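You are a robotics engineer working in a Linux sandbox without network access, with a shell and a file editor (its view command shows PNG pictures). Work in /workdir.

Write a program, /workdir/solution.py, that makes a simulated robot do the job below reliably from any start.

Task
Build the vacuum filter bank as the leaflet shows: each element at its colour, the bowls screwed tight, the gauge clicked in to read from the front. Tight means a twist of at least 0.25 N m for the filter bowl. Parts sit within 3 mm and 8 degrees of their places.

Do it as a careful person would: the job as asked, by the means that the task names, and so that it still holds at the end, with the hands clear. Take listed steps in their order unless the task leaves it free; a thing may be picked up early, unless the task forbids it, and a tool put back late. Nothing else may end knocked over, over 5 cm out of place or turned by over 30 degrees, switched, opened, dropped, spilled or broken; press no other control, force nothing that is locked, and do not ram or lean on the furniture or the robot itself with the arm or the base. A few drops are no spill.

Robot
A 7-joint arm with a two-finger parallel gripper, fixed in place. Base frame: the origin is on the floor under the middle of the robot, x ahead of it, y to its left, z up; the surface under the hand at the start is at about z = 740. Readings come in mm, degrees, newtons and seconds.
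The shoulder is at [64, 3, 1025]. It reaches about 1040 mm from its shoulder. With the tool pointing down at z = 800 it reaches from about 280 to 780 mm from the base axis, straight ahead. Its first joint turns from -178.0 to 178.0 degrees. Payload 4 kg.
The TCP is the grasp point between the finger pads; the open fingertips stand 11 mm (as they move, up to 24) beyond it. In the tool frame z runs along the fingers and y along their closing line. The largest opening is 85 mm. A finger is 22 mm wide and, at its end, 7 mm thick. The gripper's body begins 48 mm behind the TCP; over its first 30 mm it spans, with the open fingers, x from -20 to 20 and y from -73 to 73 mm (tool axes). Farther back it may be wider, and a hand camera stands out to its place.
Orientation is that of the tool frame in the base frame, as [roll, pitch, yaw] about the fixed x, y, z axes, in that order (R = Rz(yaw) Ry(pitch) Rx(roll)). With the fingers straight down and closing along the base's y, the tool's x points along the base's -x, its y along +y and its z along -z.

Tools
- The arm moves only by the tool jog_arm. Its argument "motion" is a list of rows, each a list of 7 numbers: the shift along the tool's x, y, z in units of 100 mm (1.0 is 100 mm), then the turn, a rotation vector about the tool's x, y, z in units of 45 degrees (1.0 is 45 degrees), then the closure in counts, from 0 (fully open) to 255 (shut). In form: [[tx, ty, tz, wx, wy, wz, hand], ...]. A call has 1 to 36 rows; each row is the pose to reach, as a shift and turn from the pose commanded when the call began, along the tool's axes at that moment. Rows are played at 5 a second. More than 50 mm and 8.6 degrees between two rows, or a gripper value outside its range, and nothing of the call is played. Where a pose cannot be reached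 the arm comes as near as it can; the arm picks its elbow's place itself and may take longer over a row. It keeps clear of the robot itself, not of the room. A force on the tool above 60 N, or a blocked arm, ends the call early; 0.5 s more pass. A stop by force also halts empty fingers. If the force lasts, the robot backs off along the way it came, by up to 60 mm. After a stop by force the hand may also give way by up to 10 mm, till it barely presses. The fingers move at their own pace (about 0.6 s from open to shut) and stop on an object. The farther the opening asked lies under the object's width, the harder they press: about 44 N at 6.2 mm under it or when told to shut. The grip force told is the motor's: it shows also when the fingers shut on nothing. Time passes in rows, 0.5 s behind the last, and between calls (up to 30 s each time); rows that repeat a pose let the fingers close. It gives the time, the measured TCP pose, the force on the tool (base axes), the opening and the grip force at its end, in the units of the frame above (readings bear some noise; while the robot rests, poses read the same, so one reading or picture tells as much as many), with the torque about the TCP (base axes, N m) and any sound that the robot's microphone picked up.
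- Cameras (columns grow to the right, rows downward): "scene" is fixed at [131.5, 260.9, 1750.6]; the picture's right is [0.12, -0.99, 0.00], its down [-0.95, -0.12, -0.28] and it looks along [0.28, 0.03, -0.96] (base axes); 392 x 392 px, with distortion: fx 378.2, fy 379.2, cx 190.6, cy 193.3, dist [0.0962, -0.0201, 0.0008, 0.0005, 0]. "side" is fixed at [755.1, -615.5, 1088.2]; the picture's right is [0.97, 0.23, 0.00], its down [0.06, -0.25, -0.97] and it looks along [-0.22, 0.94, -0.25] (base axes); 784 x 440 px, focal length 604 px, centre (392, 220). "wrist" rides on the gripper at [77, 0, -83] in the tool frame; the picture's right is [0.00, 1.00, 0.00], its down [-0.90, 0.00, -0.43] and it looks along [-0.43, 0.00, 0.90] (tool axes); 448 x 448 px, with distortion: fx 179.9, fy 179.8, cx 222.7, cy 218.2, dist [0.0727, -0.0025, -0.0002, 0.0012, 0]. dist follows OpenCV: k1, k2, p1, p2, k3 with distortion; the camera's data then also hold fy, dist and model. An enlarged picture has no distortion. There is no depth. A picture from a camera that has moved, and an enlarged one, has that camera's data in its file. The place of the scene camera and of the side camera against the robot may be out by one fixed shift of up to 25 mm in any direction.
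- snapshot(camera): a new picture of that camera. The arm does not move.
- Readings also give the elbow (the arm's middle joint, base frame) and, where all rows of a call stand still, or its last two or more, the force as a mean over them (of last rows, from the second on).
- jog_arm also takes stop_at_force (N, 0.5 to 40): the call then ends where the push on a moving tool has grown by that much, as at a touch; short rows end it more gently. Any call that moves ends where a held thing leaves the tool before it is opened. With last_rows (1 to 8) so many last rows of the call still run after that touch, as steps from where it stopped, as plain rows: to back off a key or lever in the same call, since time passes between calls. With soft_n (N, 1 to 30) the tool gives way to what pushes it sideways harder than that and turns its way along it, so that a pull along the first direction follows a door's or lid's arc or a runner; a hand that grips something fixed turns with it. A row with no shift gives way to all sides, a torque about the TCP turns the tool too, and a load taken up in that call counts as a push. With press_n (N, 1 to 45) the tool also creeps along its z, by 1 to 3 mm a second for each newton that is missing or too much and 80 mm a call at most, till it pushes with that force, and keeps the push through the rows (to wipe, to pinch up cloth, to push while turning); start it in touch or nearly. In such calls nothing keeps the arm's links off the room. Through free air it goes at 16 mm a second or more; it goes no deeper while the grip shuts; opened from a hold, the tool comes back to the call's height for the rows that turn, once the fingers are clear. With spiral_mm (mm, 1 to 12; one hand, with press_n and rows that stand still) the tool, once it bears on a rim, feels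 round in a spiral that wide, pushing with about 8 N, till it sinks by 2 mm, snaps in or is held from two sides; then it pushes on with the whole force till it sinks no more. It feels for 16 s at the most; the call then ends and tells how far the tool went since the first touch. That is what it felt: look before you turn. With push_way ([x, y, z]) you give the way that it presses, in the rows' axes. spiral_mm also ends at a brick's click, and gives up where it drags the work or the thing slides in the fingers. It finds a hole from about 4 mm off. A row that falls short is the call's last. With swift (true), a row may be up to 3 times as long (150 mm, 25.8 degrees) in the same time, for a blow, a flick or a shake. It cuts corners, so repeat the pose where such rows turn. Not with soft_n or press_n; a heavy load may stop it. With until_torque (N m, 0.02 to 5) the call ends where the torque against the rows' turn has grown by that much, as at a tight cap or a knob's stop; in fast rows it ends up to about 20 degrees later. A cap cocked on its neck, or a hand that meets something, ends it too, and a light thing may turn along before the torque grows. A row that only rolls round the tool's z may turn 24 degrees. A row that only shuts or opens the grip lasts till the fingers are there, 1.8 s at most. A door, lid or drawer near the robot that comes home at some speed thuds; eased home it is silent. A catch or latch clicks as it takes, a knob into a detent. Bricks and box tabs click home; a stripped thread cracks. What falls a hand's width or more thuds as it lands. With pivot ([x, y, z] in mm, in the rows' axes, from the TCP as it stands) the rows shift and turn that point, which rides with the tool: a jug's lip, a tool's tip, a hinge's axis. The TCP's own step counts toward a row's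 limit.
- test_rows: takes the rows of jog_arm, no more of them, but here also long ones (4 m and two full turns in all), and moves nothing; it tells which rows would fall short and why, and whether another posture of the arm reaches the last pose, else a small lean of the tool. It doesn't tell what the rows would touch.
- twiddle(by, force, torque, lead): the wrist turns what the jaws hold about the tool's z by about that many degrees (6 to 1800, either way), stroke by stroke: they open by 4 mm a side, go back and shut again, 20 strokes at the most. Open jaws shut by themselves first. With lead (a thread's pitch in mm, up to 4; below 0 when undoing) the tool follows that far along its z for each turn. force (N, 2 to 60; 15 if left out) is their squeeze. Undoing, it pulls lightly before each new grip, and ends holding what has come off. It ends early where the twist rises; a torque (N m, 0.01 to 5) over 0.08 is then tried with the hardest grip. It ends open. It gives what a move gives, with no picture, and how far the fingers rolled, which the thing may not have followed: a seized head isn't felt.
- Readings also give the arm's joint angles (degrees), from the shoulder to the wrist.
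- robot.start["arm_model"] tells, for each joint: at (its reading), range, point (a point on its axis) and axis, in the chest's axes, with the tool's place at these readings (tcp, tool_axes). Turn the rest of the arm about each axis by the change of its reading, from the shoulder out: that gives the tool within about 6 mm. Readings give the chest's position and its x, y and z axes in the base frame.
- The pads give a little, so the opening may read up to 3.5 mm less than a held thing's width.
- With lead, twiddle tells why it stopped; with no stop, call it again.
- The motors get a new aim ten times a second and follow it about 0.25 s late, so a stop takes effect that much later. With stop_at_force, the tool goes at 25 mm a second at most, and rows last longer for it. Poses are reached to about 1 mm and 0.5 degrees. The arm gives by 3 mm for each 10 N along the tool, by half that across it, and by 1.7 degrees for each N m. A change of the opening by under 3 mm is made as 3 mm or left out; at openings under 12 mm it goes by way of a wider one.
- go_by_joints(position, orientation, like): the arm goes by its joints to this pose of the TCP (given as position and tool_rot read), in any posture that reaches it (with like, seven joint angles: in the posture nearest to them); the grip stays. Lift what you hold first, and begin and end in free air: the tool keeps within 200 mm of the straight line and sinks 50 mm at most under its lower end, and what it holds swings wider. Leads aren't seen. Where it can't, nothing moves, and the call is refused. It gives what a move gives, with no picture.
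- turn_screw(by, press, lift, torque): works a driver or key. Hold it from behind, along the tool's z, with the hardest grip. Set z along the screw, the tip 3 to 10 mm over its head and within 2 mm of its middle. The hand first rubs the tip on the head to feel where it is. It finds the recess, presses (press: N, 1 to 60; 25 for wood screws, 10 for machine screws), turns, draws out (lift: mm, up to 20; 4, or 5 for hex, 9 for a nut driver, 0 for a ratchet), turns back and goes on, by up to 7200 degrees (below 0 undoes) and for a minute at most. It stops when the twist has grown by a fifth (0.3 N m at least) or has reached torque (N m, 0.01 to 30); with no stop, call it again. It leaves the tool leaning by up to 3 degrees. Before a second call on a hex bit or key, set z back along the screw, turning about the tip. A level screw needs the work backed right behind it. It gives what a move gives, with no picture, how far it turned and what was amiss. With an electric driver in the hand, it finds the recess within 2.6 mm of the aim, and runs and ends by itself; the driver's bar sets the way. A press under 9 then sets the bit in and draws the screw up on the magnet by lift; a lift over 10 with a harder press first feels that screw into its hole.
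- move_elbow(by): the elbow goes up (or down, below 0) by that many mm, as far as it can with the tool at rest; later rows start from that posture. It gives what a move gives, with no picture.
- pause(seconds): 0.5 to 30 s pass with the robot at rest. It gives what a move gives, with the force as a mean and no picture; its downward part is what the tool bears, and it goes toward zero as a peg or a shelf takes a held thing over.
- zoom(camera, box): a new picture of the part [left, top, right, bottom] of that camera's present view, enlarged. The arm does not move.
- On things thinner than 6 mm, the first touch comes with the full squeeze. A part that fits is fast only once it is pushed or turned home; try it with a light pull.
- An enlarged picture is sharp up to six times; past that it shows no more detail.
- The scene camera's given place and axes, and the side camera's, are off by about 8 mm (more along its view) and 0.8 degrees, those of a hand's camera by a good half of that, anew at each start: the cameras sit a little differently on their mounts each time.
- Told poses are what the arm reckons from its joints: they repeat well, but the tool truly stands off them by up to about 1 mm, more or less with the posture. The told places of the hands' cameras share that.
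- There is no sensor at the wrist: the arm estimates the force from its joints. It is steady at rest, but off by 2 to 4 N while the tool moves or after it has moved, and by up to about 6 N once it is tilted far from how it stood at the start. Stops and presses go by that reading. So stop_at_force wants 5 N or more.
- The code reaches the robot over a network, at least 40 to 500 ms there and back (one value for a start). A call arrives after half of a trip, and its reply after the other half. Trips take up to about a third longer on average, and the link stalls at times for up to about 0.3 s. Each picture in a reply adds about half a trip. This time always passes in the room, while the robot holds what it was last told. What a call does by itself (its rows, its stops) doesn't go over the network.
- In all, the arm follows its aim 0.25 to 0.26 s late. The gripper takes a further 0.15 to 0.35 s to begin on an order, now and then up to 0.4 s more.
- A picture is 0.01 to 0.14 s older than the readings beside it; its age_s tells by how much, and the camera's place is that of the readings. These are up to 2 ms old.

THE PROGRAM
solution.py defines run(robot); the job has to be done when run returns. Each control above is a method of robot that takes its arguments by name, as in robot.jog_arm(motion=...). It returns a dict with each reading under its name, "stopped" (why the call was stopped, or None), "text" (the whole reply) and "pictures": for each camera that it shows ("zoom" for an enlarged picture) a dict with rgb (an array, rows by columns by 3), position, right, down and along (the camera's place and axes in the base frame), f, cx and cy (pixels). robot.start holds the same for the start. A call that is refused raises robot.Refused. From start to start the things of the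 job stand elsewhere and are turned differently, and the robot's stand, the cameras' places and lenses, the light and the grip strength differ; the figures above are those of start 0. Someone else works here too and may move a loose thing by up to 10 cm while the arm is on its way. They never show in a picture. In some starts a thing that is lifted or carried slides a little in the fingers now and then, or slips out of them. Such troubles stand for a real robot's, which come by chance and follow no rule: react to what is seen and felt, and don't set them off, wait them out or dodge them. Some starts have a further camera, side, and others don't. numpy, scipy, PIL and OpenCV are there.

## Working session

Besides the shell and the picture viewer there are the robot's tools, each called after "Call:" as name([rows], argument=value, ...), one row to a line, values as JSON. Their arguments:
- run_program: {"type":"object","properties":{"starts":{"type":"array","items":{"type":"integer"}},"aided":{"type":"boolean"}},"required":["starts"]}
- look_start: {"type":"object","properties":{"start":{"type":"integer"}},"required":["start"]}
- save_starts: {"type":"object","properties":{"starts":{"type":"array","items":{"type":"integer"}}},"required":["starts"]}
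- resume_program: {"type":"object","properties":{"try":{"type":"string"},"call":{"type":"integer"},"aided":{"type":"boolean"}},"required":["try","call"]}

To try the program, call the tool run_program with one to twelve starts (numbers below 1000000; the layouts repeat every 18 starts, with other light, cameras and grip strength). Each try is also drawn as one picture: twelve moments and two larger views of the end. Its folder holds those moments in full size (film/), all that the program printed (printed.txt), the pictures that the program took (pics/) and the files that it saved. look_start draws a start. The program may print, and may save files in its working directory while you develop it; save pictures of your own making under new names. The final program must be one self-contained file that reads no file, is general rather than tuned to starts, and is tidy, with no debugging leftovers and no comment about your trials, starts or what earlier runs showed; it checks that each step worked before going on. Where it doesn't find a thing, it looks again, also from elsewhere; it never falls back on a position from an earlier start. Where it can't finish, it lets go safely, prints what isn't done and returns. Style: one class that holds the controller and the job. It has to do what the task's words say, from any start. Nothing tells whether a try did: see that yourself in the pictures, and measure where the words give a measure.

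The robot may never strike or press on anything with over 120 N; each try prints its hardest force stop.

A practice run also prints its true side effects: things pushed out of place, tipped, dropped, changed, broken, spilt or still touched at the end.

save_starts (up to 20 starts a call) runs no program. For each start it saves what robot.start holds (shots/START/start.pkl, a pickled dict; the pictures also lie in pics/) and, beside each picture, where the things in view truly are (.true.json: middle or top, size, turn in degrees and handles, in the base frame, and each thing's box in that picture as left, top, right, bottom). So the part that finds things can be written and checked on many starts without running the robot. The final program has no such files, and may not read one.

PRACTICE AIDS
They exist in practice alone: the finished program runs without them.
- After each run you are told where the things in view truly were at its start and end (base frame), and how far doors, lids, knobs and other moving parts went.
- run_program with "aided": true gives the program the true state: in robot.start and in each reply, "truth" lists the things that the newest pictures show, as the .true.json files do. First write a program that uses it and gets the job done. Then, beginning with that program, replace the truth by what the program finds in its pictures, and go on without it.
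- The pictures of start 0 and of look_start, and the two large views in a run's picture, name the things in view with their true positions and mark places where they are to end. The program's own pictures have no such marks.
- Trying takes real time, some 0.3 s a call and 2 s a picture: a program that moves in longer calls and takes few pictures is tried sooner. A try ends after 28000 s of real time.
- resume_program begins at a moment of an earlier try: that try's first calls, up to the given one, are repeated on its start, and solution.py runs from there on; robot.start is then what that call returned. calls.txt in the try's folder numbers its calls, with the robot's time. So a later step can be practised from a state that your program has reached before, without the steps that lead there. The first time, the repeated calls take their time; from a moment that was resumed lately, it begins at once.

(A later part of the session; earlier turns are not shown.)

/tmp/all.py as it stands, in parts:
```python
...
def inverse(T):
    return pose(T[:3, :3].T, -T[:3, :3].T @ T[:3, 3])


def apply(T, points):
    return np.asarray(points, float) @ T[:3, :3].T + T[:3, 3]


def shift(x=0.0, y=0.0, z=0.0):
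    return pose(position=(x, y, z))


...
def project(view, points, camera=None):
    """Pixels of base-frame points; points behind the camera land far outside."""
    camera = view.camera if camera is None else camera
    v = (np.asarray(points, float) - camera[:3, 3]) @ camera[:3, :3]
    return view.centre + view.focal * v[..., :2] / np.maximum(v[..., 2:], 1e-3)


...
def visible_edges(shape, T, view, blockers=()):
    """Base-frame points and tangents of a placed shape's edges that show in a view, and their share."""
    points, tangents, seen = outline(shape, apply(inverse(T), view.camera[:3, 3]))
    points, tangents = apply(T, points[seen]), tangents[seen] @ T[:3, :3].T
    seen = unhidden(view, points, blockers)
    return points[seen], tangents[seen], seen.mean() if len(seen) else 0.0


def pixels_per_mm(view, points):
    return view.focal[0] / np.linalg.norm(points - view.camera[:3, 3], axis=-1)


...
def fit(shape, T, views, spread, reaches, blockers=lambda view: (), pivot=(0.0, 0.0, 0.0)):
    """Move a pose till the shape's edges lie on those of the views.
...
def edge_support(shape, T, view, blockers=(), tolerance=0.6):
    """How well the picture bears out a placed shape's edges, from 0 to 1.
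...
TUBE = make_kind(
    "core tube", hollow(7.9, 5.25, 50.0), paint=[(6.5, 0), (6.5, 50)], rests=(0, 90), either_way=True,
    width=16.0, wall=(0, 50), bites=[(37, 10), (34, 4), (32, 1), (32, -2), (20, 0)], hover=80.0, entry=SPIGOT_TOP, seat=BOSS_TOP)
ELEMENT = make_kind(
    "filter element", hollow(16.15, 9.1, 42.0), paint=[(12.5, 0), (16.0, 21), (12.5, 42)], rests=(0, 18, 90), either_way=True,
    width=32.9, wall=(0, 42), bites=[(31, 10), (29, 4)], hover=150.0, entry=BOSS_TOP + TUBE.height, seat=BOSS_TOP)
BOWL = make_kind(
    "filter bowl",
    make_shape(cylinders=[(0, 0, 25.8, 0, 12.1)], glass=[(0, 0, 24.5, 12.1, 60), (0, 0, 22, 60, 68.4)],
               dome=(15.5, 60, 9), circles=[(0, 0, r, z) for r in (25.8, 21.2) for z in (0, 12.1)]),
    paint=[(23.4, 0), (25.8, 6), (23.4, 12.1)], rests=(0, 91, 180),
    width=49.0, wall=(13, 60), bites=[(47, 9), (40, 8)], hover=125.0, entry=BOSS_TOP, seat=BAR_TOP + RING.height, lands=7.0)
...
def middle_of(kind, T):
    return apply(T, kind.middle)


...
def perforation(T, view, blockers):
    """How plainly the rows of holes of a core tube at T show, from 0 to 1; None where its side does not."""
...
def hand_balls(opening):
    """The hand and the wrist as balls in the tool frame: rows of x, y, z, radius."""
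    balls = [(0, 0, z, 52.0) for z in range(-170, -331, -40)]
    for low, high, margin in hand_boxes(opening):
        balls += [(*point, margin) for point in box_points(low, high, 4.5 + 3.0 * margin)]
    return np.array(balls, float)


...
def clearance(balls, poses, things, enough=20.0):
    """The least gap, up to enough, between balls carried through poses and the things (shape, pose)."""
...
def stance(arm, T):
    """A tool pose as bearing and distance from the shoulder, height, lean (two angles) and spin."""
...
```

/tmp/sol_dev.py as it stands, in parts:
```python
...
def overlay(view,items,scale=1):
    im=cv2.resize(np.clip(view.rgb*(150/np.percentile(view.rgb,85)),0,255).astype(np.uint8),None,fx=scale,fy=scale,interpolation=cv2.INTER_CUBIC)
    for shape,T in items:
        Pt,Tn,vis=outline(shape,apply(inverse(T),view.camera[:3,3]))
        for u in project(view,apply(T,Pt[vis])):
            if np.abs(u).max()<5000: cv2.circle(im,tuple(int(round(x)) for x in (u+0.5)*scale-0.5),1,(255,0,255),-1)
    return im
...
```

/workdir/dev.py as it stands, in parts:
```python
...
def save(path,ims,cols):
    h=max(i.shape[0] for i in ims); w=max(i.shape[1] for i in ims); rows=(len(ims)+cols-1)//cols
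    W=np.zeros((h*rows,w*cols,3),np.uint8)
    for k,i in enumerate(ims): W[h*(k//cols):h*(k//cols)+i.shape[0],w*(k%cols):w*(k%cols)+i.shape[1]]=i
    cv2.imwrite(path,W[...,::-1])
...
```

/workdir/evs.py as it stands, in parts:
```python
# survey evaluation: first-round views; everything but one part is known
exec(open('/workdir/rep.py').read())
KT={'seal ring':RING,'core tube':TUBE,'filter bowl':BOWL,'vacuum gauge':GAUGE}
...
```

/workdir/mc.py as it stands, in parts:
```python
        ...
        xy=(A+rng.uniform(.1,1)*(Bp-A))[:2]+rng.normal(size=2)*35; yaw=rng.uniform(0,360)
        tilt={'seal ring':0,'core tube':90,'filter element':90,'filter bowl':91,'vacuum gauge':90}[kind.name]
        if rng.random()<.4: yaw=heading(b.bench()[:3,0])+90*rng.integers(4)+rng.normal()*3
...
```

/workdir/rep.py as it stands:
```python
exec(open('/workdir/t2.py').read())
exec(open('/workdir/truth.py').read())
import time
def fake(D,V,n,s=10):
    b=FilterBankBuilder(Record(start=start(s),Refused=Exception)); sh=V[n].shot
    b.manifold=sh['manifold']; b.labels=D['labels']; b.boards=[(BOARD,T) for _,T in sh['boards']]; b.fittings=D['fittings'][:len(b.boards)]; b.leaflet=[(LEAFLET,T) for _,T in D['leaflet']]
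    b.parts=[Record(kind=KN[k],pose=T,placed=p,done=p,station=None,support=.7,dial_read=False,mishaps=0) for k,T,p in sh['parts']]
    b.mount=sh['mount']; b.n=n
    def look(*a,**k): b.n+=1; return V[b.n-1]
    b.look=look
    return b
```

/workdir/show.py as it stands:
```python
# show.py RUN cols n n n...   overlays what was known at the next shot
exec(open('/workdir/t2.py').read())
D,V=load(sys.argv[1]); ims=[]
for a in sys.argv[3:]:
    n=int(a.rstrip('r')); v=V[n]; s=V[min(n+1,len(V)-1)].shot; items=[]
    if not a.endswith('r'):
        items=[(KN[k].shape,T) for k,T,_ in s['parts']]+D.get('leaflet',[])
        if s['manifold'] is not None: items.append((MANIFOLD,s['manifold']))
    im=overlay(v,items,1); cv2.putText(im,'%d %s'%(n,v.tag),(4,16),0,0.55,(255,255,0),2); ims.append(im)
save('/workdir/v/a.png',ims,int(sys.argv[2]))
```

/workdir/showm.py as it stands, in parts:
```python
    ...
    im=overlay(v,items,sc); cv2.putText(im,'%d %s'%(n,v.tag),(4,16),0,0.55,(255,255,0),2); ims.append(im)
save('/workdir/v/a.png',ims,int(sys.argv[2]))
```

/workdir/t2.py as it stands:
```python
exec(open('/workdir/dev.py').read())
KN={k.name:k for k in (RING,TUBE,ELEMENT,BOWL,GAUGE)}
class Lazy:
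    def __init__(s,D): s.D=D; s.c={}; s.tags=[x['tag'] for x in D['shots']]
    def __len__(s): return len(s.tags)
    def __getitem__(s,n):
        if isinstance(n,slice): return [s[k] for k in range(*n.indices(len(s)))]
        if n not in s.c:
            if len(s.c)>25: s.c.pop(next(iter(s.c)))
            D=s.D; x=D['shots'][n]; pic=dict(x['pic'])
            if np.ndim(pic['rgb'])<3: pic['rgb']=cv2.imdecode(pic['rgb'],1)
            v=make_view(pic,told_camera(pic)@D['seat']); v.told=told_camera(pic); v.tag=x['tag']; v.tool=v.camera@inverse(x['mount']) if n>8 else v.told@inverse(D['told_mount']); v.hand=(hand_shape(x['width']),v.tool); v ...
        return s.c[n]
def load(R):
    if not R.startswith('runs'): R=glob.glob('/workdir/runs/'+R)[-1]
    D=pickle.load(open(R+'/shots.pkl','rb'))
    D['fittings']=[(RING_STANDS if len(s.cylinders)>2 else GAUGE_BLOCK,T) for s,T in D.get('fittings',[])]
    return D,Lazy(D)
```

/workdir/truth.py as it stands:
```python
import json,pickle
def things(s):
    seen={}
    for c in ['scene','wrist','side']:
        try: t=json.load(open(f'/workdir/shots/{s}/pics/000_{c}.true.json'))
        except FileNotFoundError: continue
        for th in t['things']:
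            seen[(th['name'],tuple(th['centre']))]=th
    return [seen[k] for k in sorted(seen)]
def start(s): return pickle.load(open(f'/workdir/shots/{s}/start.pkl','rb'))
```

```bash
cd /workdir && python3 - <<'E'
exec(open('/workdir/t2.py').read())
D,V=load('042_start36')
P=np.array([407.6,395.1,769.0]); B=np.array([733.4,31.7,773.8])
for name,p in (('el',P),('bowl',B)):
  out=[]
  for n in range(9,110):
    v=V[n]; px=project(v,p[None])[0]; d=apply(inverse(v.camera),p)[2]
    if d>0 and (px>20).all() and (px<v.size-20).all(): out.append((n,v.tag))
  print(name,out)
E
cat dev.py | head -40
```

```text
el [(9, 'leaf'), (10, 'survey'), (29, 'examine'), (30, 'examine'), (41, 'hold'), (42, 'hold'), (43, 'measure'), (46, 'hold'), (47, 'hold'), (56, 'hold'), (57, 'hold'), (58, 'measure'), (61, 'hold'), (62, 'hold'), (63, 'measure'), (69, 'confirm'), (70, 'survey'), (71, 'examine'), (76, 'survey'), (79, 'examine'), (80, 'examine'), (81, 'confirm'), (82, 'ref'), (87, 'survey'), (91, 'ref'), (92, 'hold'), (93, 'measure'), (96, 'hold'), (97, 'measure'), (104, 'hold')]
bowl [(11, 'survey'), (31, 'examine'), (32, 'examine'), (33, 'examine'), (36, 'examine'), (51, 'hold'), (52, 'hold'), (66, 'hold'), (67, 'hold'), (77, 'survey'), (100, 'hold'), (105, 'confirm'), (106, 'survey'), (107, 'examine'), (108, 'examine')]
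import pickle,glob,sys
from scipy.optimize import least_squares
open('/tmp/all.py','w').write(''.join(open(f).read() for f in sorted(glob.glob('/workdir/src/[0-9]*.py'))))
exec(compile(open('/tmp/all.py').read(),'/tmp/all.py','exec'))
def overlay(view,items,scale=2):
    im=cv2.resize(np.clip(view.rgb*(150/np.percentile(view.rgb,85)),0,255).astype(np.uint8),None,fx=scale,fy=scale,interpolation=cv2.INTER_CUBIC)
    for shape,T in items:
        P,Tn,vis=outline(shape,apply(inverse(T),view.camera[:3,3]))
        for u in project(view,apply(T,P[vis])):
            if np.abs(u).max()<5000: cv2.circle(im,tuple(int(round(x)) for x in (u+0.5)*scale-0.5),1,(255,0,255),-1)
    return im
def save(path,ims,cols):
    h=max(i.shape[0] for i in ims); w=max(i.shape[1] for i in ims); rows=(len(ims)+cols-1)//cols
    W=np.zeros((h*rows,w*cols,3),np.uint8)
    for k,i in enumerate(ims): W[h*(k//cols):h*(k//cols)+i.shape[0],w*(k%cols):w*(k%cols)+i.shape[1]]=i
    cv2.imwrite(path,W[...,::-1])
def dimfit(views,build,par,free,reaches,verbose=True):
    """par: dict; build(par)->list of (shape,T,view indices); camera correction in par c0..c5"""
    told=[v.told for v in views]
    def cam(p,i): return told[i]@shift(p['c0'],p['c1'],p['c2'])@turn(p['c3'],p['c4'],p['c5'])
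    for reach in reaches:
        obs=[]
        for i,v in enumerate(views): v.camera=cam(par,i)
        for k,(shape,T,idx) in enumerate(build(par)):
            for i in idx:
                v=views[i]; eye=apply(inverse(T),v.camera[:3,3]); P,Tn,vis=outline(shape,eye)
                px,n=edge_normals(v,apply(T,P),Tn@T[:3,:3].T); vis&=inside(v,px,8)
                if vis.sum()<3: continue
                ppm=v.focal[0]/np.linalg.norm(eye)
                off,w=nearest_edges(v,px[vis],n[vis],max(2,reach*ppm))
                obs.append((k,i,vis,px[vis]+off[:,None]*n[vis],n[vis],w/ppm))
        def res(x):
            p=dict(par); p.update(zip(free,x)); B=build(p); out=[]
            for k,i,vis,tg,n,w in obs:
                shape,T,_=B[k]; c=cam(p,i); P,_,_=outline(shape,apply(inverse(T),c[:3,3]))
                out.append(((project(views[i],apply(T,P[vis]),c)-tg)*n).sum(1)*w)
            return np.concatenate(out+[0.003*(x-x0)])
        x0=np.array([par[f] for f in free],float)
        r=least_squares(lambda d:res(x0+d),0*x0,loss='cauchy',f_scale=max(0.12,reach/4),max_nfev=8); par.update(zip(free,x0+np.clip(r.x,-reach,reach)))
        if verbose: print(reach,'med',np.median(np.abs(r.fun)).round(3))
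```

```bash
cd /workdir && cat > crop.py <<'E'
# crop.py RUN x y z mm cols n n n ...
exec(open('/workdir/t2.py').read())
D,V=load(sys.argv[1]); p=np.array([float(a) for a in sys.argv[2:5]]); mm=float(sys.argv[5]); ims=[]
for a in sys.argv[7:]:
    v=V[int(a)]; px=project(v,p[None])[0]; s=float(pixels_per_mm(v,p)); k=200/(mm*s)
    im=np.clip(v.rgb*(150/np.percentile(v.rgb,85)),0,255).astype(np.uint8)
    im=cv2.warpAffine(im,np.array([[k,0,100-k*px[0]],[0,k,100-k*px[1]]]),(200,200),flags=cv2.INTER_CUBIC)
    cv2.drawMarker(im,(100,100),(255,0,255),cv2.MARKER_CROSS,8); cv2.putText(im,'%s %s'%(a,v.tag),(4,14),0,0.45,(255,255,0),1); ims.append(im)
save('/workdir/v/a.png',ims,int(sys.argv[6]))
E
python3 crop.py 042_start36 407.6 395.1 769 130 7 10 30 41 42 43 46 47 56 57 58 61 62 63 69; cp v/a.png v/b.png; python3 crop.py 042_start36 733.4 31.7 773.8 200 7 11 32 36 51 66 77 100 105 106; python3 -c "
import cv2,numpy as np
cv2.imwrite('/workdir/v/a.png',np.vstack([cv2.imread('/workdir/v/b.png'),cv2.imread('/workdir/v/a.png')]))"
```

```text
(no output)
```

View /workdir/v/a.png

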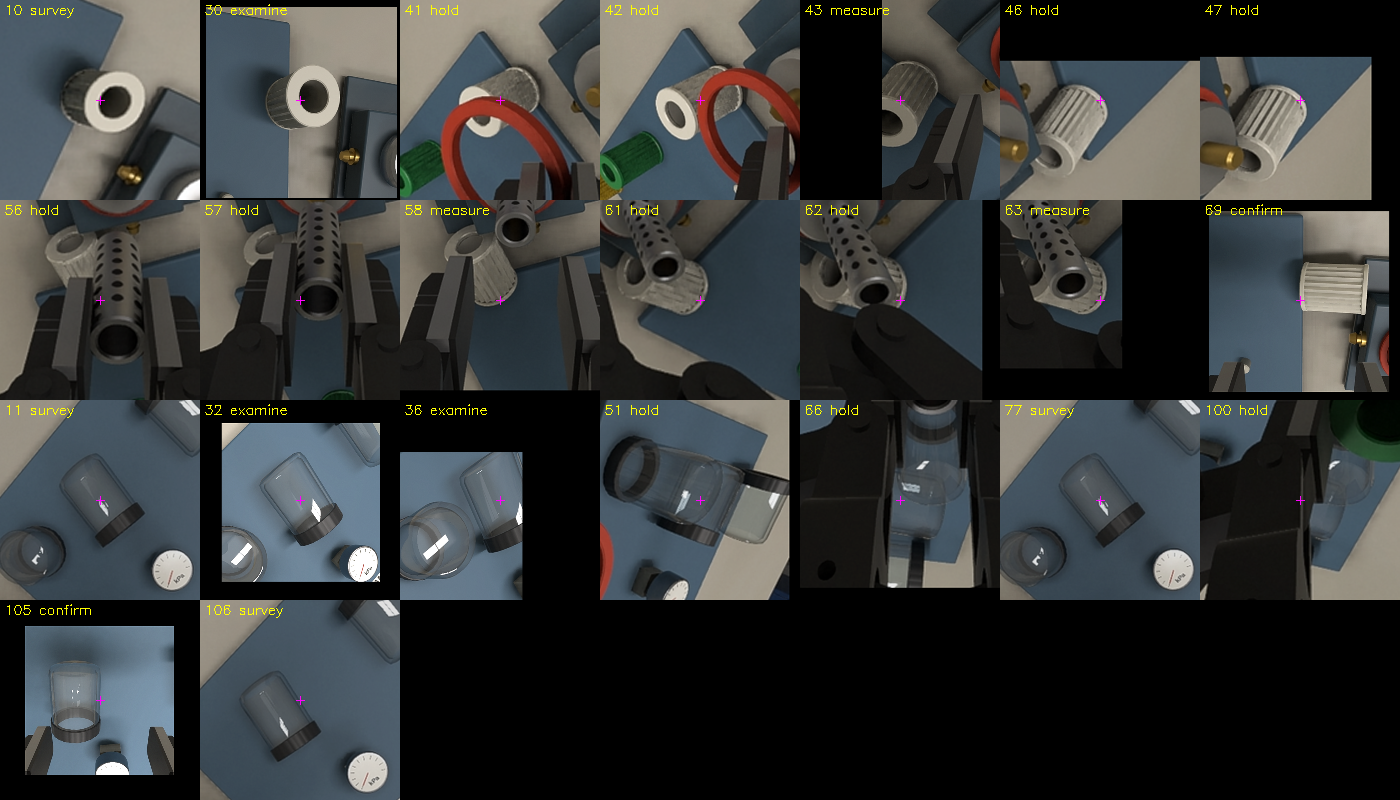

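```bash
cd /workdir && ls runs/042_start36/pics | wc -l; ls runs/042_start36/pics | sed -n 1,12p; cat src/60_arm.py; ./lg 042_start36 700 900 170 | grep -v "track\|   q \|ref moved\|measure\|hold "
```

```text
284
000_scene.json
000_scene.png
000_side.json
000_side.png
000_wrist.json
000_wrist.png
005_wrist.json
005_wrist.png
008_zoom.json
008_zoom.png
011_zoom.json
011_zoom.png


# ---------------------------------------------------------------- the hand and the arm

POINT_DOWN = pose(np.diag([1.0, -1.0, -1.0]))
FULL_OPENING = 85.2


def counts_for(opening):
    return float(np.clip((FULL_OPENING - opening) / 0.3335, 0, 255))


def tip_reach(opening):
    """How far the fingertips stand beyond the TCP; they swing forward as they shut."""
    return 11.0 + math.sqrt(57.5 ** 2 - (37.0 - (85.4 - opening) / 2) ** 2) - 44.0


def hand_boxes(opening):
    """The hand in the tool frame: (low corner, high corner, margin wanted round it)."""
    h, tip = opening / 2, tip_reach(opening)
    finger = [(11, h, h + 7, tip - 38, tip, 0.0), (8, h + 7, h + 13.5, tip - 38, tip - 5, 0.5),
              (14, h - 1, h + 31, tip - 58, tip - 38, 1.5), (19.5, max(h - 16, 0), max(h + 30, 52), -72, tip - 54, 3.0)]
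    boxes = [((-x, min(s * y0, s * y1), z0), (x, max(s * y0, s * y1), z1), margin)
             for x, y0, y1, z0, z1, margin in finger for s in (-1, 1)]
    return boxes + [((-20, -70, -108), (20, 70, -62), 4.0), ((-54, -38, -140), (38, 38, -92), 5.0),
                    ((64, -15, -114), (100, 15, -80), 6.0), ((38, -49, -172), (78, 49, -138), 6.0)]


def hand_shape(opening):
    """What of the hand can stand in the hand camera's way."""
    return make_shape(boxes=[box[:2] for box in hand_boxes(opening)[:-3]])


def finger_sides(opening):
    """The long edges of the fingertips' pale sides, which face the hand camera."""
    h, tip = opening / 2, tip_reach(opening)
    return make_shape(boxes=[((0, 0, -200), (1, 1, -199))],
                      lines=[((11, s * (h + y), tip - 34), (11, s * (h + y), tip - 1)) for s in (-1, 1) for y in (1.5, 6.8)])


def box_points(low, high, spacing):
    grid = np.stack(np.meshgrid(*(np.linspace(a, b, 1 + math.ceil((b - a) / spacing)) for a, b in zip(low, high))), -1)
    grid = grid.reshape(-1, 3)
    return grid[(np.isclose(grid, low) | np.isclose(grid, high)).any(1)]


@functools.lru_cache(maxsize=None)
def hand_balls(opening):
    """The hand and the wrist as balls in the tool frame: rows of x, y, z, radius."""
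    balls = [(0, 0, z, 52.0) for z in range(-170, -331, -40)]
    for low, high, margin in hand_boxes(opening):
        balls += [(*point, margin) for point in box_points(low, high, 4.5 + 3.0 * margin)]
    return np.array(balls, float)


def shape_distance(shape, points):
    """Distance of points (in the shape's frame) from the shape; below nil inside it."""
    distance = np.full(len(points), np.inf)
    for x, y, r, bottom, top in np.concatenate([shape.cylinders, shape.glass]):
        out = np.hypot(points[:, 0] - x, points[:, 1] - y) - r
        over = np.abs(points[:, 2] - (bottom + top) / 2) - (top - bottom) / 2
        distance = np.minimum(distance, np.hypot(np.maximum(out, 0), np.maximum(over, 0))
                              + np.minimum(np.maximum(out, over), 0))
    for low, high in shape.boxes:
        out = np.abs(points - (low + high) / 2) - (high - low) / 2
        distance = np.minimum(distance, np.linalg.norm(np.maximum(out, 0), axis=1) + np.minimum(out.max(1), 0))
    return distance


def clearance(balls, poses, things, enough=20.0):
    """The least gap, up to enough, between balls carried through poses and the things (shape, pose)."""
    points = np.concatenate([apply(T, balls[:, :3]) for T in poses])
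    radii = np.tile(balls[:, 3], len(poses))
    least = enough
    for shape, T in things:
        local = apply(inverse(T), points)
        near = np.all(np.abs(local - shape.bounds.mean(0)) - radii[:, None] < np.ptp(shape.bounds, axis=0) / 2 + least, 1)
        if near.any():
            least = min(least, float((shape_distance(shape, local[near]) - radii[near]).min()))
    return least


def arm_measures(start):
    """Shoulder place, link lengths and joint ranges from the robot's own arm model."""
    model, chest = start["arm_model"], np.array(start["chest position"], float)
    points = np.array(model["point"] + [model["tcp"]], float)
    upper, fore, hand = (np.linalg.norm(points[b] - points[a]) for a, b in ((1, 3), (3, 5), (5, 7)))
    return Record(shoulder=chest + (*points[0, :2], points[1, 2]), upper=upper, fore=fore, hand=hand,
                  ranges=np.array(model["range"], float))


def postures(arm, tools):
    """For tool poses: the easiest elbow-up joint angles, and their strain (infinite where out of reach)."""
    tools = np.asarray(tools).reshape(-1, 4, 4)
    wrist = tools[:, :3, 3] - arm.hand * tools[:, :3, 2] - arm.shoulder
    span = np.linalg.norm(wrist, axis=1)
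    bend = np.arccos(np.clip((span ** 2 - arm.upper ** 2 - arm.fore ** 2) / (2 * arm.upper * arm.fore), -1, 1))
    lift = np.arccos(wrist[:, 2] / span) - np.arctan2(arm.fore * np.sin(bend), arm.upper + arm.fore * np.cos(bend))
    swing = np.arctan2(wrist[:, 1], wrist[:, 0])
    upright = Rotation.from_euler("ZY", np.stack([swing, lift], 1))
    elbow = Rotation.from_rotvec(bend[:, None] * (0, 1, 0))
    best, least = np.zeros((len(tools), 7)), np.full(len(tools), np.inf)
    for swivel in (0, -15, 15, -30, 30):
        upper = Rotation.from_rotvec(unit(wrist) * math.radians(swivel)) * upright
        u = upper.as_matrix()
        w = (upper * elbow).inv().as_matrix() @ tools[:, :3, :3] * (-1, -1, 1)
        back = np.where(u[:, 0, 2] * np.cos(swing) + u[:, 1, 2] * np.sin(swing) < 0, -1.0, 1.0)
        q = np.degrees(np.stack([
            np.arctan2(back * u[:, 1, 2], back * u[:, 0, 2]), back * np.arccos(np.clip(u[:, 2, 2], -1, 1)),
            -np.arctan2(back * u[:, 2, 1], -back * u[:, 2, 0]), bend, -np.arctan2(w[:, 1, 2], w[:, 0, 2]),
            np.arccos(np.clip(w[:, 2, 2], -1, 1)), -np.arctan2(w[:, 2, 1], -w[:, 2, 0])], 1))
        room = np.minimum(q - arm.ranges[:, 0], arm.ranges[:, 1] - q) - (20, 10, 20, 6, 40, 6, 20)
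        room = np.column_stack([room, q[:, 5] - 12, q[:, 3] - 17])
        strain = ((np.maximum(1 - room / 25, 0) ** 2).sum(1) * 1.5 + (q[:, 6] / 130) ** 2 + (q[:, 4] / 120) ** 2
                  + (swivel / 25) ** 2)
        strain = np.where(room.min(1) < 0, np.inf, strain)
        better = strain < least
        best[better], least[better] = q[better], strain[better]
    return best, least


def stance(arm, T):
    """A tool pose as bearing and distance from the shoulder, height, lean (two angles) and spin."""
    offset = T[:3, 3] - arm.shoulder
    local = turn(z=-heading(offset)) @ pose(T[:3, :3]) @ POINT_DOWN
    lean = unit(np.cross(UP, local[:3, 2])) * angle_between(UP, local[:3, 2])
    spin = heading((turn(*-lean) @ local)[:3, 0])
    return np.array([heading(offset), np.hypot(*offset[:2]), T[2, 3], lean[0], lean[1], spin])


def stance_pose(arm, bearing, distance, height, lean_x=0.0, lean_y=0.0, spin=0.0):
    return (shift(*arm.shoulder[:2]) @ turn(z=bearing) @ shift(distance, 0, height)
            @ turn(lean_x, lean_y) @ turn(z=spin) @ POINT_DOWN)


def within_reach(arm, T):
    """The pose drawn in toward the robot as far as the arm's length demands."""
    wrist = T[:3, 3] - arm.hand * T[:3, 2] - arm.shoulder
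    allowed = math.sqrt(max((arm.upper + arm.fore - 6.0) ** 2 - wrist[2] ** 2, 0.0))
    return shift(*-unit(wrist[:2]) * max(np.hypot(*wrist[:2]) - allowed, 0.0)) @ T


def between(A, B, f):
    """The pose a fraction f of the way from A to B."""
    move, rotation = twist_of(inverse(A) @ B)
    return A @ shift(*(f * move)) @ turn(*(f * rotation))


def pace(way, step):
    """Poses along a way, one for each row, at most step mm apart, starting and ending gently."""
    legs = [twist_of(inverse(A) @ B) for A, B in zip(way, way[1:])]
    marks = np.cumsum([0.0] + [max(np.linalg.norm(move) / step, np.linalg.norm(rotation) / 7.5, 1e-6)
                               for move, rotation in legs])
    speeds = np.ones(max(1, math.ceil(marks[-1])))
    if marks[-1] > 2:
        speeds = np.concatenate([[0.35, 0.7], speeds[2:], [0.7, 0.35]])
    rows = np.interp(np.cumsum(speeds) / speeds.sum() * marks[-1], marks, np.arange(len(way)))
    return [between(way[k], way[k + 1], at - k) for at in rows for k in [min(int(at), len(way) - 2)]]
[ 726 c285 #96] lower filter element calls 3 at [-0.6, 0.1, 1.0]
[ 730 c288 #97] == install filter element 2
[ 730 c288 #97] grip filter element at [323. 493. 748.] stance [62, 559, 792, 0, 0, 14] lean 0 w 32.9 True 0.1s
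[ 737 c291 #98] confirm 0.89 [0.6, -0.5, -0.0]
[ 766 c301 #100] lower filter element calls 3 at [-0.5, -0.0, 1.2]
[ 769 c304 #101] checkpoint 304 filter bowl
[ 769 c304 #101] == install filter bowl 0
[ 769 c304 #101] grip filter bowl at [684.  98. 748.] stance [9, 632, 807, 0, 0, -1] lean 0 w 49.0 True 0.1s
[ 776 c306 #102] confirm 0.7 [-0.2, -0.1, 0.0]
[ 800 c316 #104]    ! [438.9, 313.4, 840.4] F [-1.1, -0.3, 0.0] w 48.8 stopped in row 7: TOUCH
[ 800 c316 #104] lower filter bowl calls 3 at [-0.1, -0.0, -5.3]
[ 888 c346 #104] screwed True 1098
[ 892 c348 #104] == install filter bowl 1
[ 892 c348 #104] grip filter bowl at [707.  10. 775.] stance [3, 685, 786, -1, 1, 35] lean 90 w 49.0 False 0.1s
[ 897 c350 #105] forget filter bowl
[ 897 c350 #105] confirm 0.06 [0.0, 0.0, 0.0]
[ 897 c350 #105] !! TROUBLE in install : the filter bowl is not where it was
[ 899 c351 #105] == install filter bowl 1
[ 899 c351 #105] survey begins {} [733.4411344   31.66288118 740.        ]
```

```bash
cd /workdir && python3 show.py 042_start36 3 102 103 104 41 42 43; python3 - <<'E'
exec(open('/workdir/t2.py').read())
D,V=load('042_start36')
v=V[42]; el=[T for k,T,_ in v.shot['parts'] if k=='filter element' and abs(T[0,3]-408)<5][0]
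print(np.round(v.tool[:3,3],1), stance(Record(shoulder=np.array([64,3,1025.])),v.tool).round())
ih=v.shot['hold'][1]; ringz=(v.tool@ih)[2,3]; print('ring z',ringz)
for up in (30,20,11.5,8):
    T=shift(z=740+30.8+up-ringz)@v.tool
    for op in (9,20):
        print(up,op,round(clearance(hand_balls(op),[T],[(ELEMENT.shape,el)]),1),end=' | ')
    print()
T=shift(z=740+30.8+11.5-ringz)@v.tool
print('el top in tool',apply(inverse(T)@el,(0,0,42)).round())
for back in (10,20,35,50): print(back,round(clearance(hand_balls(20),[T@shift(z=-back)],[(ELEMENT.shape,el)]),1))
E
./lg 042_start36 285 321 200
```

```text
[437.3 279.9 836. ] [ 37. 465. 836.  25. -19. -37.]
ring z 815.238191481764
30 9 20.0 | 30 20 20.0 | 
20 9 20.0 | 20 20 20.0 | 
11.5 9 20.0 | 11.5 20 20.0 | 
8 9 20.0 | 8 20 20.0 | 
el top in tool [-31. -91.  71.]
10 20.0
20 20.0
35 20.0
50 20.0
[ 285 c84 #39] confirm 0.91 [0.1, 0.6, -0.0]
[ 293 c88 #40] ref moved 0.79 [0.86, -0.91, 0.63] w 9.2 32.3
[ 301 c91 #41] hold 0.79 foot moved [-0.1, -0.06, -0.02] y -18.69 swing [-0.0, -0.6, 0.3] w 9.2 31.9
[ 301 c91 #41] track 0.84 [-0.2, 0.4, 0.1] [0.0, 0.0, -0.1]
[ 302 c93 #42] hold 0.78 foot moved [0.02, -0.01, -0.01] y -18.7 swing [-0.1, 1.2, 1.9] w 9.2 32.1
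[ 302 c93 #42] track 0.81 [-0.2, -0.1, -0.2] [0.0, 0.0, 0.0]
[ 318 c100 #42]    ! [438.4, 313.9, 797.1] F [-3.7, 0.0, 0.7] w 43.6 stopped in row 15: TOUCH
[ 320 c102 #43] track 0.88 [0.3, -0.1, 0.5] [0.0, 0.0, 0.1]
[ 320 c102 #43] measure seal ring 0 True 0.58 [0.1, 0.1, -0.7] [-0.6, 0.5, 0.0]
[ 320 c102 #43] == install seal ring 1
[ 320 c102 #43] grip seal ring at [280. 330. 758.] stance [60, 410, 778, -29, 14, -26] lean 0.0 w 9.0 True 0.4s
```

View /workdir/v/a.png

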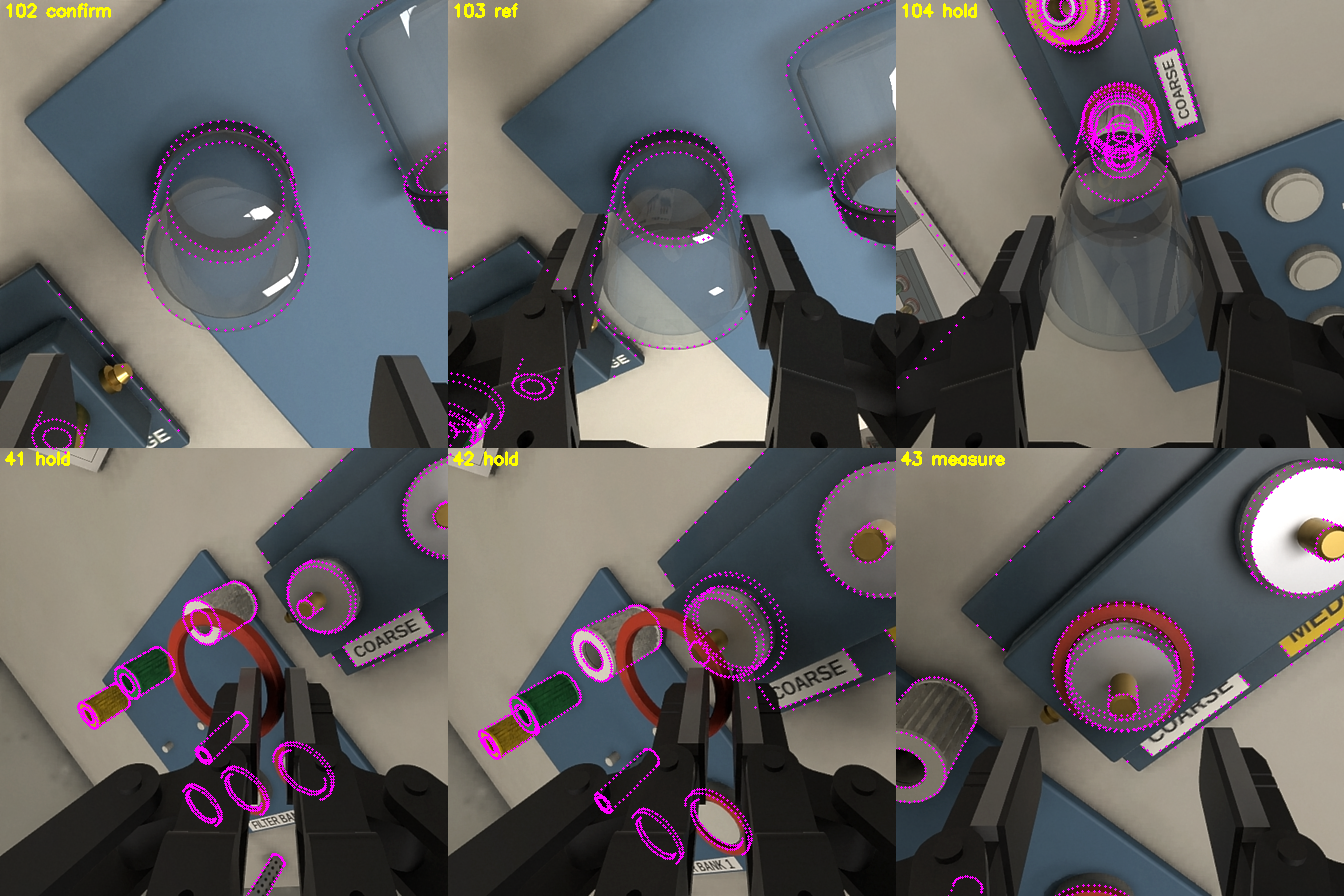

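```bash
cd /workdir && python3 - <<'E'
exec(open('/workdir/t2.py').read())
D,V=load('042_start36')
v=V[42]; el=[T for k,T,_ in v.shot['parts'] if k=='filter element' and abs(T[0,3]-408)<5][0]
print('el in board',[apply(inverse(T),el[:3,3]).round(1) for _,T in D['boards']])
for n in (43,44,45,46):
    v=V[n]; print(n,v.tag,v.tool[:3,3].round(),round(clearance(hand_balls(round(v.shot['width'])),[v.tool],[(ELEMENT.shape,el)],200),1),apply(inverse(v.tool)@el,(0,0,42)).round())
bw=[T for k,T,_ in V[103].shot['parts'] if k=='filter bowl' and abs(T[0,3]-707)<5][0]
for n in (102,103,104):
    v=V[n]; print(n,v.tag,v.tool[:3,3].round(),round(clearance(hand_balls(round(v.shot['width'])),[v.tool],[(BOWL.shape,bw)],200),1))
E
./lg 042_start36 320 363 200; grep -c "is not where it was" runs/04[01]_start*/log.txt; grep -B3 "bowl is not where it was" runs/04[01]_start*/log.txt | grep "grip " | cut -c1-170;  python3 show.py 042_start36 2 44 45 46 47
```

```text
el in board [array([129.6,  69.6,   8. ]), array([-490.4,   71.8,    8. ])]
43 measure [438. 313. 847.] 53.1 [-32. -81.  57.]
44 confirm [236. 393. 850.] 141.0 [142.  50. 102.]
45 ref [262. 357. 779.] 93.5 [141.  49.  19.]
46 hold [496. 222. 885.] 173.2 [ 55. 107. 180.]
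102 confirm [684.  98. 893.] 84.7
103 ref [683.  98. 808.] 23.9
104 hold [438. 314. 924.] 200
[ 320 c102 #43] track 0.88 [0.3, -0.1, 0.5] [0.0, 0.0, 0.1]
[ 320 c102 #43] measure seal ring 0 True 0.58 [0.1, 0.1, -0.7] [-0.6, 0.5, 0.0]
[ 320 c102 #43] == install seal ring 1
[ 320 c102 #43] grip seal ring at [280. 330. 758.] stance [60, 410, 778, -29, 14, -26] lean 0.0 w 9.0 True 0.4s
[ 324 c104 #44] confirm 0.9 [0.3, 0.0, -0.0]
[ 332 c108 #45] ref moved 0.69 [0.86, 1.09, 0.42] w 8.8 31.1
[ 344 c112 #46] hold 0.84 foot moved [-0.29, 0.26, -0.03] y 18.68 swing [-0.8, -1.0, -0.3] w 8.8 32.1
[ 344 c112 #46] track 0.85 [-0.3, 0.6, -0.2] [-0.0, 0.0, -0.1]
[ 346 c114 #47] hold 0.84 foot moved [-0.06, 0.02, 0.12] y 18.7 swing [-0.1, -0.0, 0.1] w 8.8 31.7
[ 346 c114 #47] track 0.82 [0.1, 0.1, -0.1] [-0.0, -0.0, 0.0]
[ 363 c124 #48] track 0.87 [0.2, -0.4, -0.4] [-0.0, -0.0, 0.0]
[ 363 c124 #48] measure seal ring 1 True 0.68 [0.4, -0.4, -0.2] [0.3, 0.3, -0.0]
[ 363 c124 #48] == install seal ring 2
[ 363 c124 #48] grip seal ring at [220. 390. 758.] stance [72, 432, 778, -30, 12, -21] lean 0.0 w 9.0 True 0.4s
runs/040_start0/log.txt:0
runs/040_start1/log.txt:0
runs/040_start10/log.txt:0
runs/040_start12/log.txt:0
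runs/040_start16/log.txt:0
runs/040_start2/log.txt:0
runs/040_start3/log.txt:0
runs/040_start4/log.txt:0
runs/040_start5/log.txt:2
runs/040_start6/log.txt:0
runs/040_start7/log.txt:0
runs/040_start9/log.txt:0
runs/041_start18/log.txt:0
runs/041_start20/log.txt:2
runs/041_start21/log.txt:2
runs/041_start22/log.txt:0
runs/041_start25/log.txt:0
runs/041_start26/log.txt:2
runs/041_start27/log.txt:0
runs/041_start30/log.txt:0
runs/041_start31/log.txt:0
runs/041_start32/log.txt:2
runs/041_start33/log.txt:2
runs/041_start35/log.txt:2
runs/040_start5/log.txt-[ 980 c386 #96] grip filter bowl at [676. 223. 774.] stance [24, 619, 783, -24, -20, 130] lean 60 w 49.0 False 0.2s
runs/041_start21/log.txt-[1068 c423 #108] grip filter bowl at [684. 211. 774.] stance [16, 693, 786, -9, -11, -38] lean 105 w 49.0 False 0.1s
runs/041_start26/log.txt-[1035 c388 #106] grip filter bowl at [ 491. -227.  773.] stance [-25, 444, 784, -9, -14, 148] lean 75 w 49.0 False 0.1s
runs/041_start33/log.txt-[ 904 c335 #86] grip filter bowl at [704.  52. 773.] stance [8, 666, 785, -1, 1, 62] lean 90 w 49.0 False 0.1s
runs/041_start35/log.txt-[ 923 c359 #91] grip filter bowl at [ 472. -350.  774.] stance [-39, 588, 785, -5, 15, 18] lean 75 w 49.0 False 0.1s
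```

```bash
cd /workdir && python3 - <<'E'
exec(open('/workdir/t2.py').read())
for run,foot,last in (('042_start39',(684,211),101),('042_start32',(659,60),100),('042_start41',(674,223),103),('042_start40',(626,263),115),('042_start36',(707,10),105)):
    D,V=load(run)
    old=[T for k,T,_ in V[last].shot['parts'] if k=='filter bowl' and np.linalg.norm(T[:2,3]-foot)<6][0]
    new=[T for k,T,_ in V[last+4].shot['parts'] if k=='filter bowl' and 15<np.linalg.norm(T[:2,3]-foot)<40][0]
    print(run,'move',(new[:3,3]-old[:3,3]).round(),'axis',old[:3,2].round(2),new[:3,2].round(2))
    for n in range(last-22,last+1):
        v=V[n]; bl=[v.hand]; vis=visible_edges(BOWL.shape,old,v,bl)[2]
        c=clearance(hand_balls(round(v.shot['width'])),[v.tool],[(BOWL.shape,old)],200)
        if vis>0.15 or c<60:
            s=[edge_support(BOWL.shape,fit(BOWL.shape,T,[v],(1.5,1.5,.01,.01,.01,.01),(2.5,1.5),lambda _:bl),v,bl,.7) for T in (old,new)]
            print('  ',n,v.tag,v.shot['held'] and v.shot['held'][0],'vis %.2f old %.2f new %.2f  hand gap %.0f'%(vis,*s,c))
E
```

```text
042_start39 move [-10. -25.  -0.] axis [ 0.93 -0.38 -0.02] [ 0.93 -0.36 -0.03]
   82 hold filter element vis 0.36 old 0.08 new 0.06  hand gap 172
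   83 measure None vis 0.17 old 0.21 new 0.02  hand gap 145
   84 confirm None vis 0.36 old 0.30 new 0.14  hand gap 73
   85 ref None vis 0.05 old 0.04 new 0.05  hand gap 15
   86 hold filter bowl vis 0.50 old 0.36 new 0.62  hand gap 103
   101 confirm None vis 1.00 old 0.19 new 0.60  hand gap 53
042_start32 move [  7. -25.  -0.] axis [ 0.96  0.26 -0.04] [ 0.96  0.29 -0.04]
   89 confirm None vis 0.26 old 0.26 new 0.14  hand gap 77
   90 ref None vis 0.00 old 0.00 new 0.05  hand gap 29
   91 hold filter bowl vis 0.80 old 0.14 new 0.60  hand gap 92
   97 confirm None vis 0.46 old 0.08 new 0.13  hand gap 78
   98 ref None vis 0.51 old 0.06 new 0.28  hand gap 13
   100 confirm None vis 1.00 old 0.11 new 0.78  hand gap 59
042_start41 move [-12. -23.   0.] axis [-0.89  0.45 -0.03] [-0.88  0.47 -0.03]
   95 hold filter element vis 0.18 old 0.05 new 0.02  hand gap 196
   97 confirm None vis 0.61 old 0.78 new 0.11  hand gap 76
   98 ref None vis 0.35 old 0.08 new 0.05  hand gap 14
   103 confirm None vis 1.00 old 0.15 new 0.71  hand gap 54
042_start40 move [ 22. -15.   0.] axis [-0.57 -0.82 -0.03] [-0.59 -0.81 -0.03]
   106 hold filter element vis 0.54 old 0.10 new 0.07  hand gap 179
   107 measure None vis 0.37 old 0.12 new 0.05  hand gap 146
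   108 confirm None vis 0.40 old 0.42 new 0.11  hand gap 91
   109 ref None vis 0.37 old 0.29 new 0.14  hand gap 37
   115 confirm None vis 1.00 old 0.07 new 0.69  hand gap 55
042_start36 move [-16.  21.  -1.] axis [ 0.78  0.62 -0.03] [ 0.8   0.6  -0.03]
   102 confirm None vis 0.35 old 0.42 new 0.09  hand gap 85
   103 ref None vis 0.48 old 0.57 new 0.09  hand gap 24
   105 confirm None vis 1.00 old 0.10 new 0.78  hand gap 59
```

```bash
cd /workdir && for s in 36 38 41 22 40; do echo "== $s"; grep -B5 -A7 "did not shut\|hand met something" runs/042_start$s/log.txt | grep -v "survey\|   q \|checkpoint\|== install" | cut -c1-190; done
```

```text
== 36
[ 613 c239 #83] forget filter element
[ 622 c243 #85] examine filter element [416. 497. 761.] -> ([416.4, 495.3, 761.0], 'tilt', 0.0, 0.74, 0, False, False)
[ 622 c243 #85] grip filter element at [416. 495. 740.] stance [54, 610, 784, 0, 0, -7] lean 0 w 32.9 True 0.1s
[ 628 c245 #86] confirm 0.79 [0.2, 0.4, -0.0]
[ 637 c248 #86] forget filter element
[ 637 c248 #86] !! TROUBLE in install : the jaws did not shut on the filter element
[ 637 c248 #86] print: trouble: the jaws did not shut on the filter element
[ 652 c257 #89] examine filter element [500. 438. 761.] -> ([494.5, 438.9, 761.0], 'tilt', 0.0, 0.76, 0, False, False)
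[ 652 c257 #89] grip filter element at [495. 439. 740.] stance [45, 618, 784, 0, 0, -30] lean 0 w 32.9 True 0.1s
[ 659 c259 #90] confirm 0.77 [0.4, 0.1, -0.0]
[ 667 c263 #91] ref moved 0.59 [0.46, -0.27, 0.02] w 32.3 32.1
== 38
[ 897 c318 #96] screwed True 1088
[ 901 c320 #96] grip filter bowl at [703.  84. 748.] stance [7, 648, 807, 0, 0, 1] lean 0 w 49.0 True 0.1s
[ 905 c322 #97] confirm 0.55 [0.3, 0.5, -0.0]
[ 914 c325 #97] forget filter bowl
[ 914 c325 #97] !! TROUBLE in install : the jaws did not shut on the filter bowl
[ 914 c325 #97] print: trouble: the jaws did not shut on the filter bowl
[ 931 c334 #100] examine filter bowl [642.  20. 782.] -> ([641.9, 17.6, 782.2], 'tilt', 0.0, 0.46, None, False, False)
[ 931 c334 #100] grip filter bowl at [642.  18. 748.] stance [2, 582, 807, 0, 0, -27] lean 0 w 49.0 True 0.0s
[ 938 c336 #101] confirm 0.48 [1.4, -0.0, -0.0]
[ 947 c340 #102] ref moved 0.43 [0.37, 0.07, 0.52] w 48.8 34.7
== 41
[ 567 c211 #75] grip filter element at [302. 576. 748.] stance [67, 625, 792, 0, 0, 6] lean 0 w 32.9 True 0.1s
[ 572 c213 #76] confirm 0.8 [-0.0, 0.5, -0.0]
[ 581 c216 #76] forget filter element
[ 581 c216 #76] !! TROUBLE in install : the jaws did not shut on the filter element
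[ 581 c216 #76] print: trouble: the jaws did not shut on the filter element
[ 596 c225 #79] examine filter element [222. 558. 772.] -> ([226.1, 557.3, 769.0], 'tilt', 0.0, 0.78, 0, False, False)
[ 596 c225 #79] grip filter element at [226. 557. 748.] stance [73, 581, 792, 0, 0, -34] lean 0 w 32.9 True 0.1s
[ 602 c227 #80] confirm 0.8 [0.2, 0.2, -0.0]
[ 611 c231 #81] ref moved 0.6 [0.78, -0.16, 0.3] w 32.4 35.7
== 22
[ 380 c129 #55] grip seal ring at [149. 532. 758.] stance [77, 544, 778, 32, 6, 10] lean 0.0 w 9.0 True 0.2s
[ 384 c131 #56] confirm 0.89 [-0.3, -0.2, -0.0]
[ 391 c133 #56]    ! [186.8, 530.9, 789.3] F [0.7, -1.2, 1.4] w 16.0 stopped in row 6: TOUCH
[ 391 c133 #56] forget seal ring
[ 391 c133 #56] !! TROUBLE in install : the hand met something on its way to the seal ring
[ 391 c133 #56] print: trouble: the hand met something on its way to the seal ring
[ 398 c138 #57] forget filter element
[ 401 c140 #58] examine filter element [273. 611. 769.] -> None
[ 411 c144 #60] examine seal ring [149. 532. 759.] -> ([148.7, 532.1, 760.5], 'tilt', 0.0, 0.87, None, False, False)
[ 421 c148 #62] examine filter element [252. 547. 767.] -> ([251.0, 547.0, 769.0], 'tilt', 0.0, 0.78, 2, False, False)
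== 40
[ 784 c289 #95] examine filter element [212. 546. 769.] -> ([213.7, 546.1, 769.0], 'tilt', 0.0, 0.78, 1, False, False)
[ 784 c289 #95] grip filter element at [214. 546. 748.] stance [74, 567, 792, 0, 0, 7] lean 0 w 32.9 True 0.1s
[ 789 c291 #96] confirm 0.85 [-0.7, 0.0, -0.0]
[ 796 c293 #96]    ! [213.7, 546.2, 812.4] F [-1.6, 1.4, 2.8] w 43.5 stopped in row 5: TOUCH
[ 796 c293 #96] forget filter element
[ 796 c293 #96] !! TROUBLE in install : the hand met something on its way to the filter element
[ 796 c293 #96] print: trouble: the hand met something on its way to the filter element
[ 811 c302 #99] examine filter element [243. 545. 770.] -> ([242.4, 545.1, 769.0], 'tilt', 0.0, 0.78, 1, False, False)
[ 811 c302 #99] grip filter element at [242. 545. 748.] stance [72, 575, 792, 0, 0, -27] lean 0 w 32.9 True 0.1s
[ 817 c304 #100] confirm 0.84 [-0.0, 0.1, -0.0]
[ 826 c308 #101] ref moved 0.7 [-0.44, 0.1, 0.09] w 32.6 29.9
```

```bash
cd /workdir && python3 - <<'E'
exec(open('/workdir/rep.py').read())
D,V=load('042_start38'); ims=[]
for n,xy in ((56,(146,563)),(67,(35,505))):
    v=V[n]; T0=[T for k,T,_ in v.shot['parts'] if k=='core tube' and np.linalg.norm(T[:2,3]-xy)<6][0]
    bl=[v.hand]
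    T=fit(TUBE.shape,T0,[v],(2,2,.02,.02,.02,.02),(2,1.5,1,.7,.6),lambda _:bl,TUBE.middle)
    print(n,T0[:3,3].round(1),T[:3,3].round(1),edge_support(TUBE.shape,T,v,bl,.5),perforation(T,v,bl))
    im=overlay(v,[(TUBE.shape,T)],3); c=(project(v,middle_of(TUBE,T)[None])[0]*3).astype(int); ims.append(im[max(c[1]-300,0):c[1]+300,max(c[0]-300,0):c[0]+300])
save('/workdir/v/a.png',ims,2)
E
./lg 042_start38 100 580 170 | grep "tube" | cut -c1-150; grep -h "confirm" runs/042_start*/log.txt | awk '{print $(NF-3)}' | sort -n | tr '\n' ' '
```

```text
56 [145.5 562.5 748. ] [145.  562.1 748. ] 0.2452825906282147 0.7059702277183533
67 [ 34.7 505.5 748. ] [ 34.7 505.8 748. ] 0.2923648213294061 0.36332815885543823
[ 189 c48 #22] examine core tube [145. 562. 772.] -> ([145.5, 562.5, 773.0], 'tilt', 0.0, 0.57, None, False, False)
[ 202 c52 #24] examine core tube [ 32. 504. 765.] -> ([36.2, 504.7, 773.0], 'tilt', 0.0, 0.6, None, False, False)
[ 225 c58 #26] examine core tube [247. 299. 764.] -> ([248.4, 299.0, 765.0], 'tilt', 0.0, 0.63, None, False, False)
[ 467 c148 #55] checkpoint 148 core tube
[ 467 c148 #55] == install core tube 0
[ 467 c148 #55] grip core tube at [146. 563. 748.] stance [81, 569, 799, 0, 0, -7] lean 0 w 16.0 True 0.3s
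[ 473 c150 #56] forget core tube
[ 473 c150 #56] !! TROUBLE in install : the core tube is not where it was
[ 475 c151 #56] == install core tube 0
[ 477 c153 #57] forget core tube
[ 485 c157 #59] examine core tube [ 36. 505. 773.] -> ([34.7, 505.5, 773.0], 'tilt', 0.0, 0.62, None, False, False)
[ 500 c161 #61] examine core tube [144. 562. 772.] -> ([143.9, 562.9, 773.0], 'tilt', 0.0, 0.6, None, False, False)
[ 500 c161 #61] grip core tube at [248. 299. 740.] stance [58, 354, 791, 0, 0, -5] lean 0 w 16.0 True 0.3s
[ 541 c176 #65] lower core tube calls 4 at [1.6, -0.1, -0.3]
[ 545 c179 #66] measure core tube 0 True 0.78 [-0.0, -0.0, -0.1] [0.4, 0.9, 0.0]
[ 545 c179 #66] == install core tube 1
[ 545 c179 #66] grip core tube at [ 35. 505. 748.] stance [93, 506, 799, 0, 0, 6] lean 0 w 16.0 True 0.3s
[ 553 c182 #67] forget core tube
[ 553 c182 #67] !! TROUBLE in install : the core tube is not where it was
[ 555 c183 #67] == install core tube 1
[ 565 c189 #70] examine core tube [ 34. 505. 772.] -> ([34.2, 505.9, 773.0], 'tilt', 0.0, 0.61, None, False, False)
[ 565 c189 #70] grip core tube at [144. 563. 748.] stance [82, 569, 799, 0, 0, 6] lean 0 w 16.0 True 0.3s
0.06 0.06 0.07 0.08 0.09 0.09 0.1 0.1 0.11 0.15 0.26 0.29 0.39 0.44 0.48 0.49 0.5 0.5 0.51 0.53 0.53 0.54 0.54 0.55 0.55 0.55 0.55 0.57 0.57 0.58 0.6 0.61 0.61 0.61 0.61 0.62 0.63 0.64 0.64 0.64 0.64 0.65 0.66 0.66 0.67 0.67 0.67 0.67 0.68 0.68 0.69 0.69 0.69 0.69 0.69 0.7 0.7 0.7 0.7 0.7 0.7 0.71 0.71 0.71 0.71 0.72 0.73 0.73 0.73 0.73 0.74 0.74 0.75 0.76 0.76 0.77 0.77 0.77 0.77 0.77 0.78 0.78 0.78 0.78 0.79 0.79 0.79 0.79 0.79 0.8 0.8 0.8 0.8 0.8 0.8 0.81 0.81 0.81 0.81 0.81 0.82 0.82 0.82 0.82 0.82 0.82 0.83 0.83 0.83 0.83 0.83 0.83 0.83 0.84 0.84 0.84 0.84 0.84 0.84 0.84 0.84 0.84 0.84 0.84 0.85 0.85 0.85 0.85 0.85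 0.85 0.85 0.85 0.85 0.85 0.86 0.86 0.86 0.86 0.86 0.86 0.87 0.87 0.87 0.87 0.87 0.87 0.87 0.87 0.87 0.87 0.88 0.88 0.88 0.88 0.88 0.88 0.88 0.88 0.88 0.88 0.88 0.88 0.88 0.88 0.88 0.89 0.89 0.89 0.89 0.89 0.89 0.89 0.89 0.9 0.9 0.9 0.91 0.91 0.91 0.91 0.91 0.91 0.91 0.92 0.92 0.92 0.92 0.92 0.92 0.93 0.93 0.93 0.93 0.94 0.94 0.94 0.94 0.96 0.97 0.98 0.98 0.98 0.99 1.0 1.02 1.02 1.03 1.04 1.04 
```

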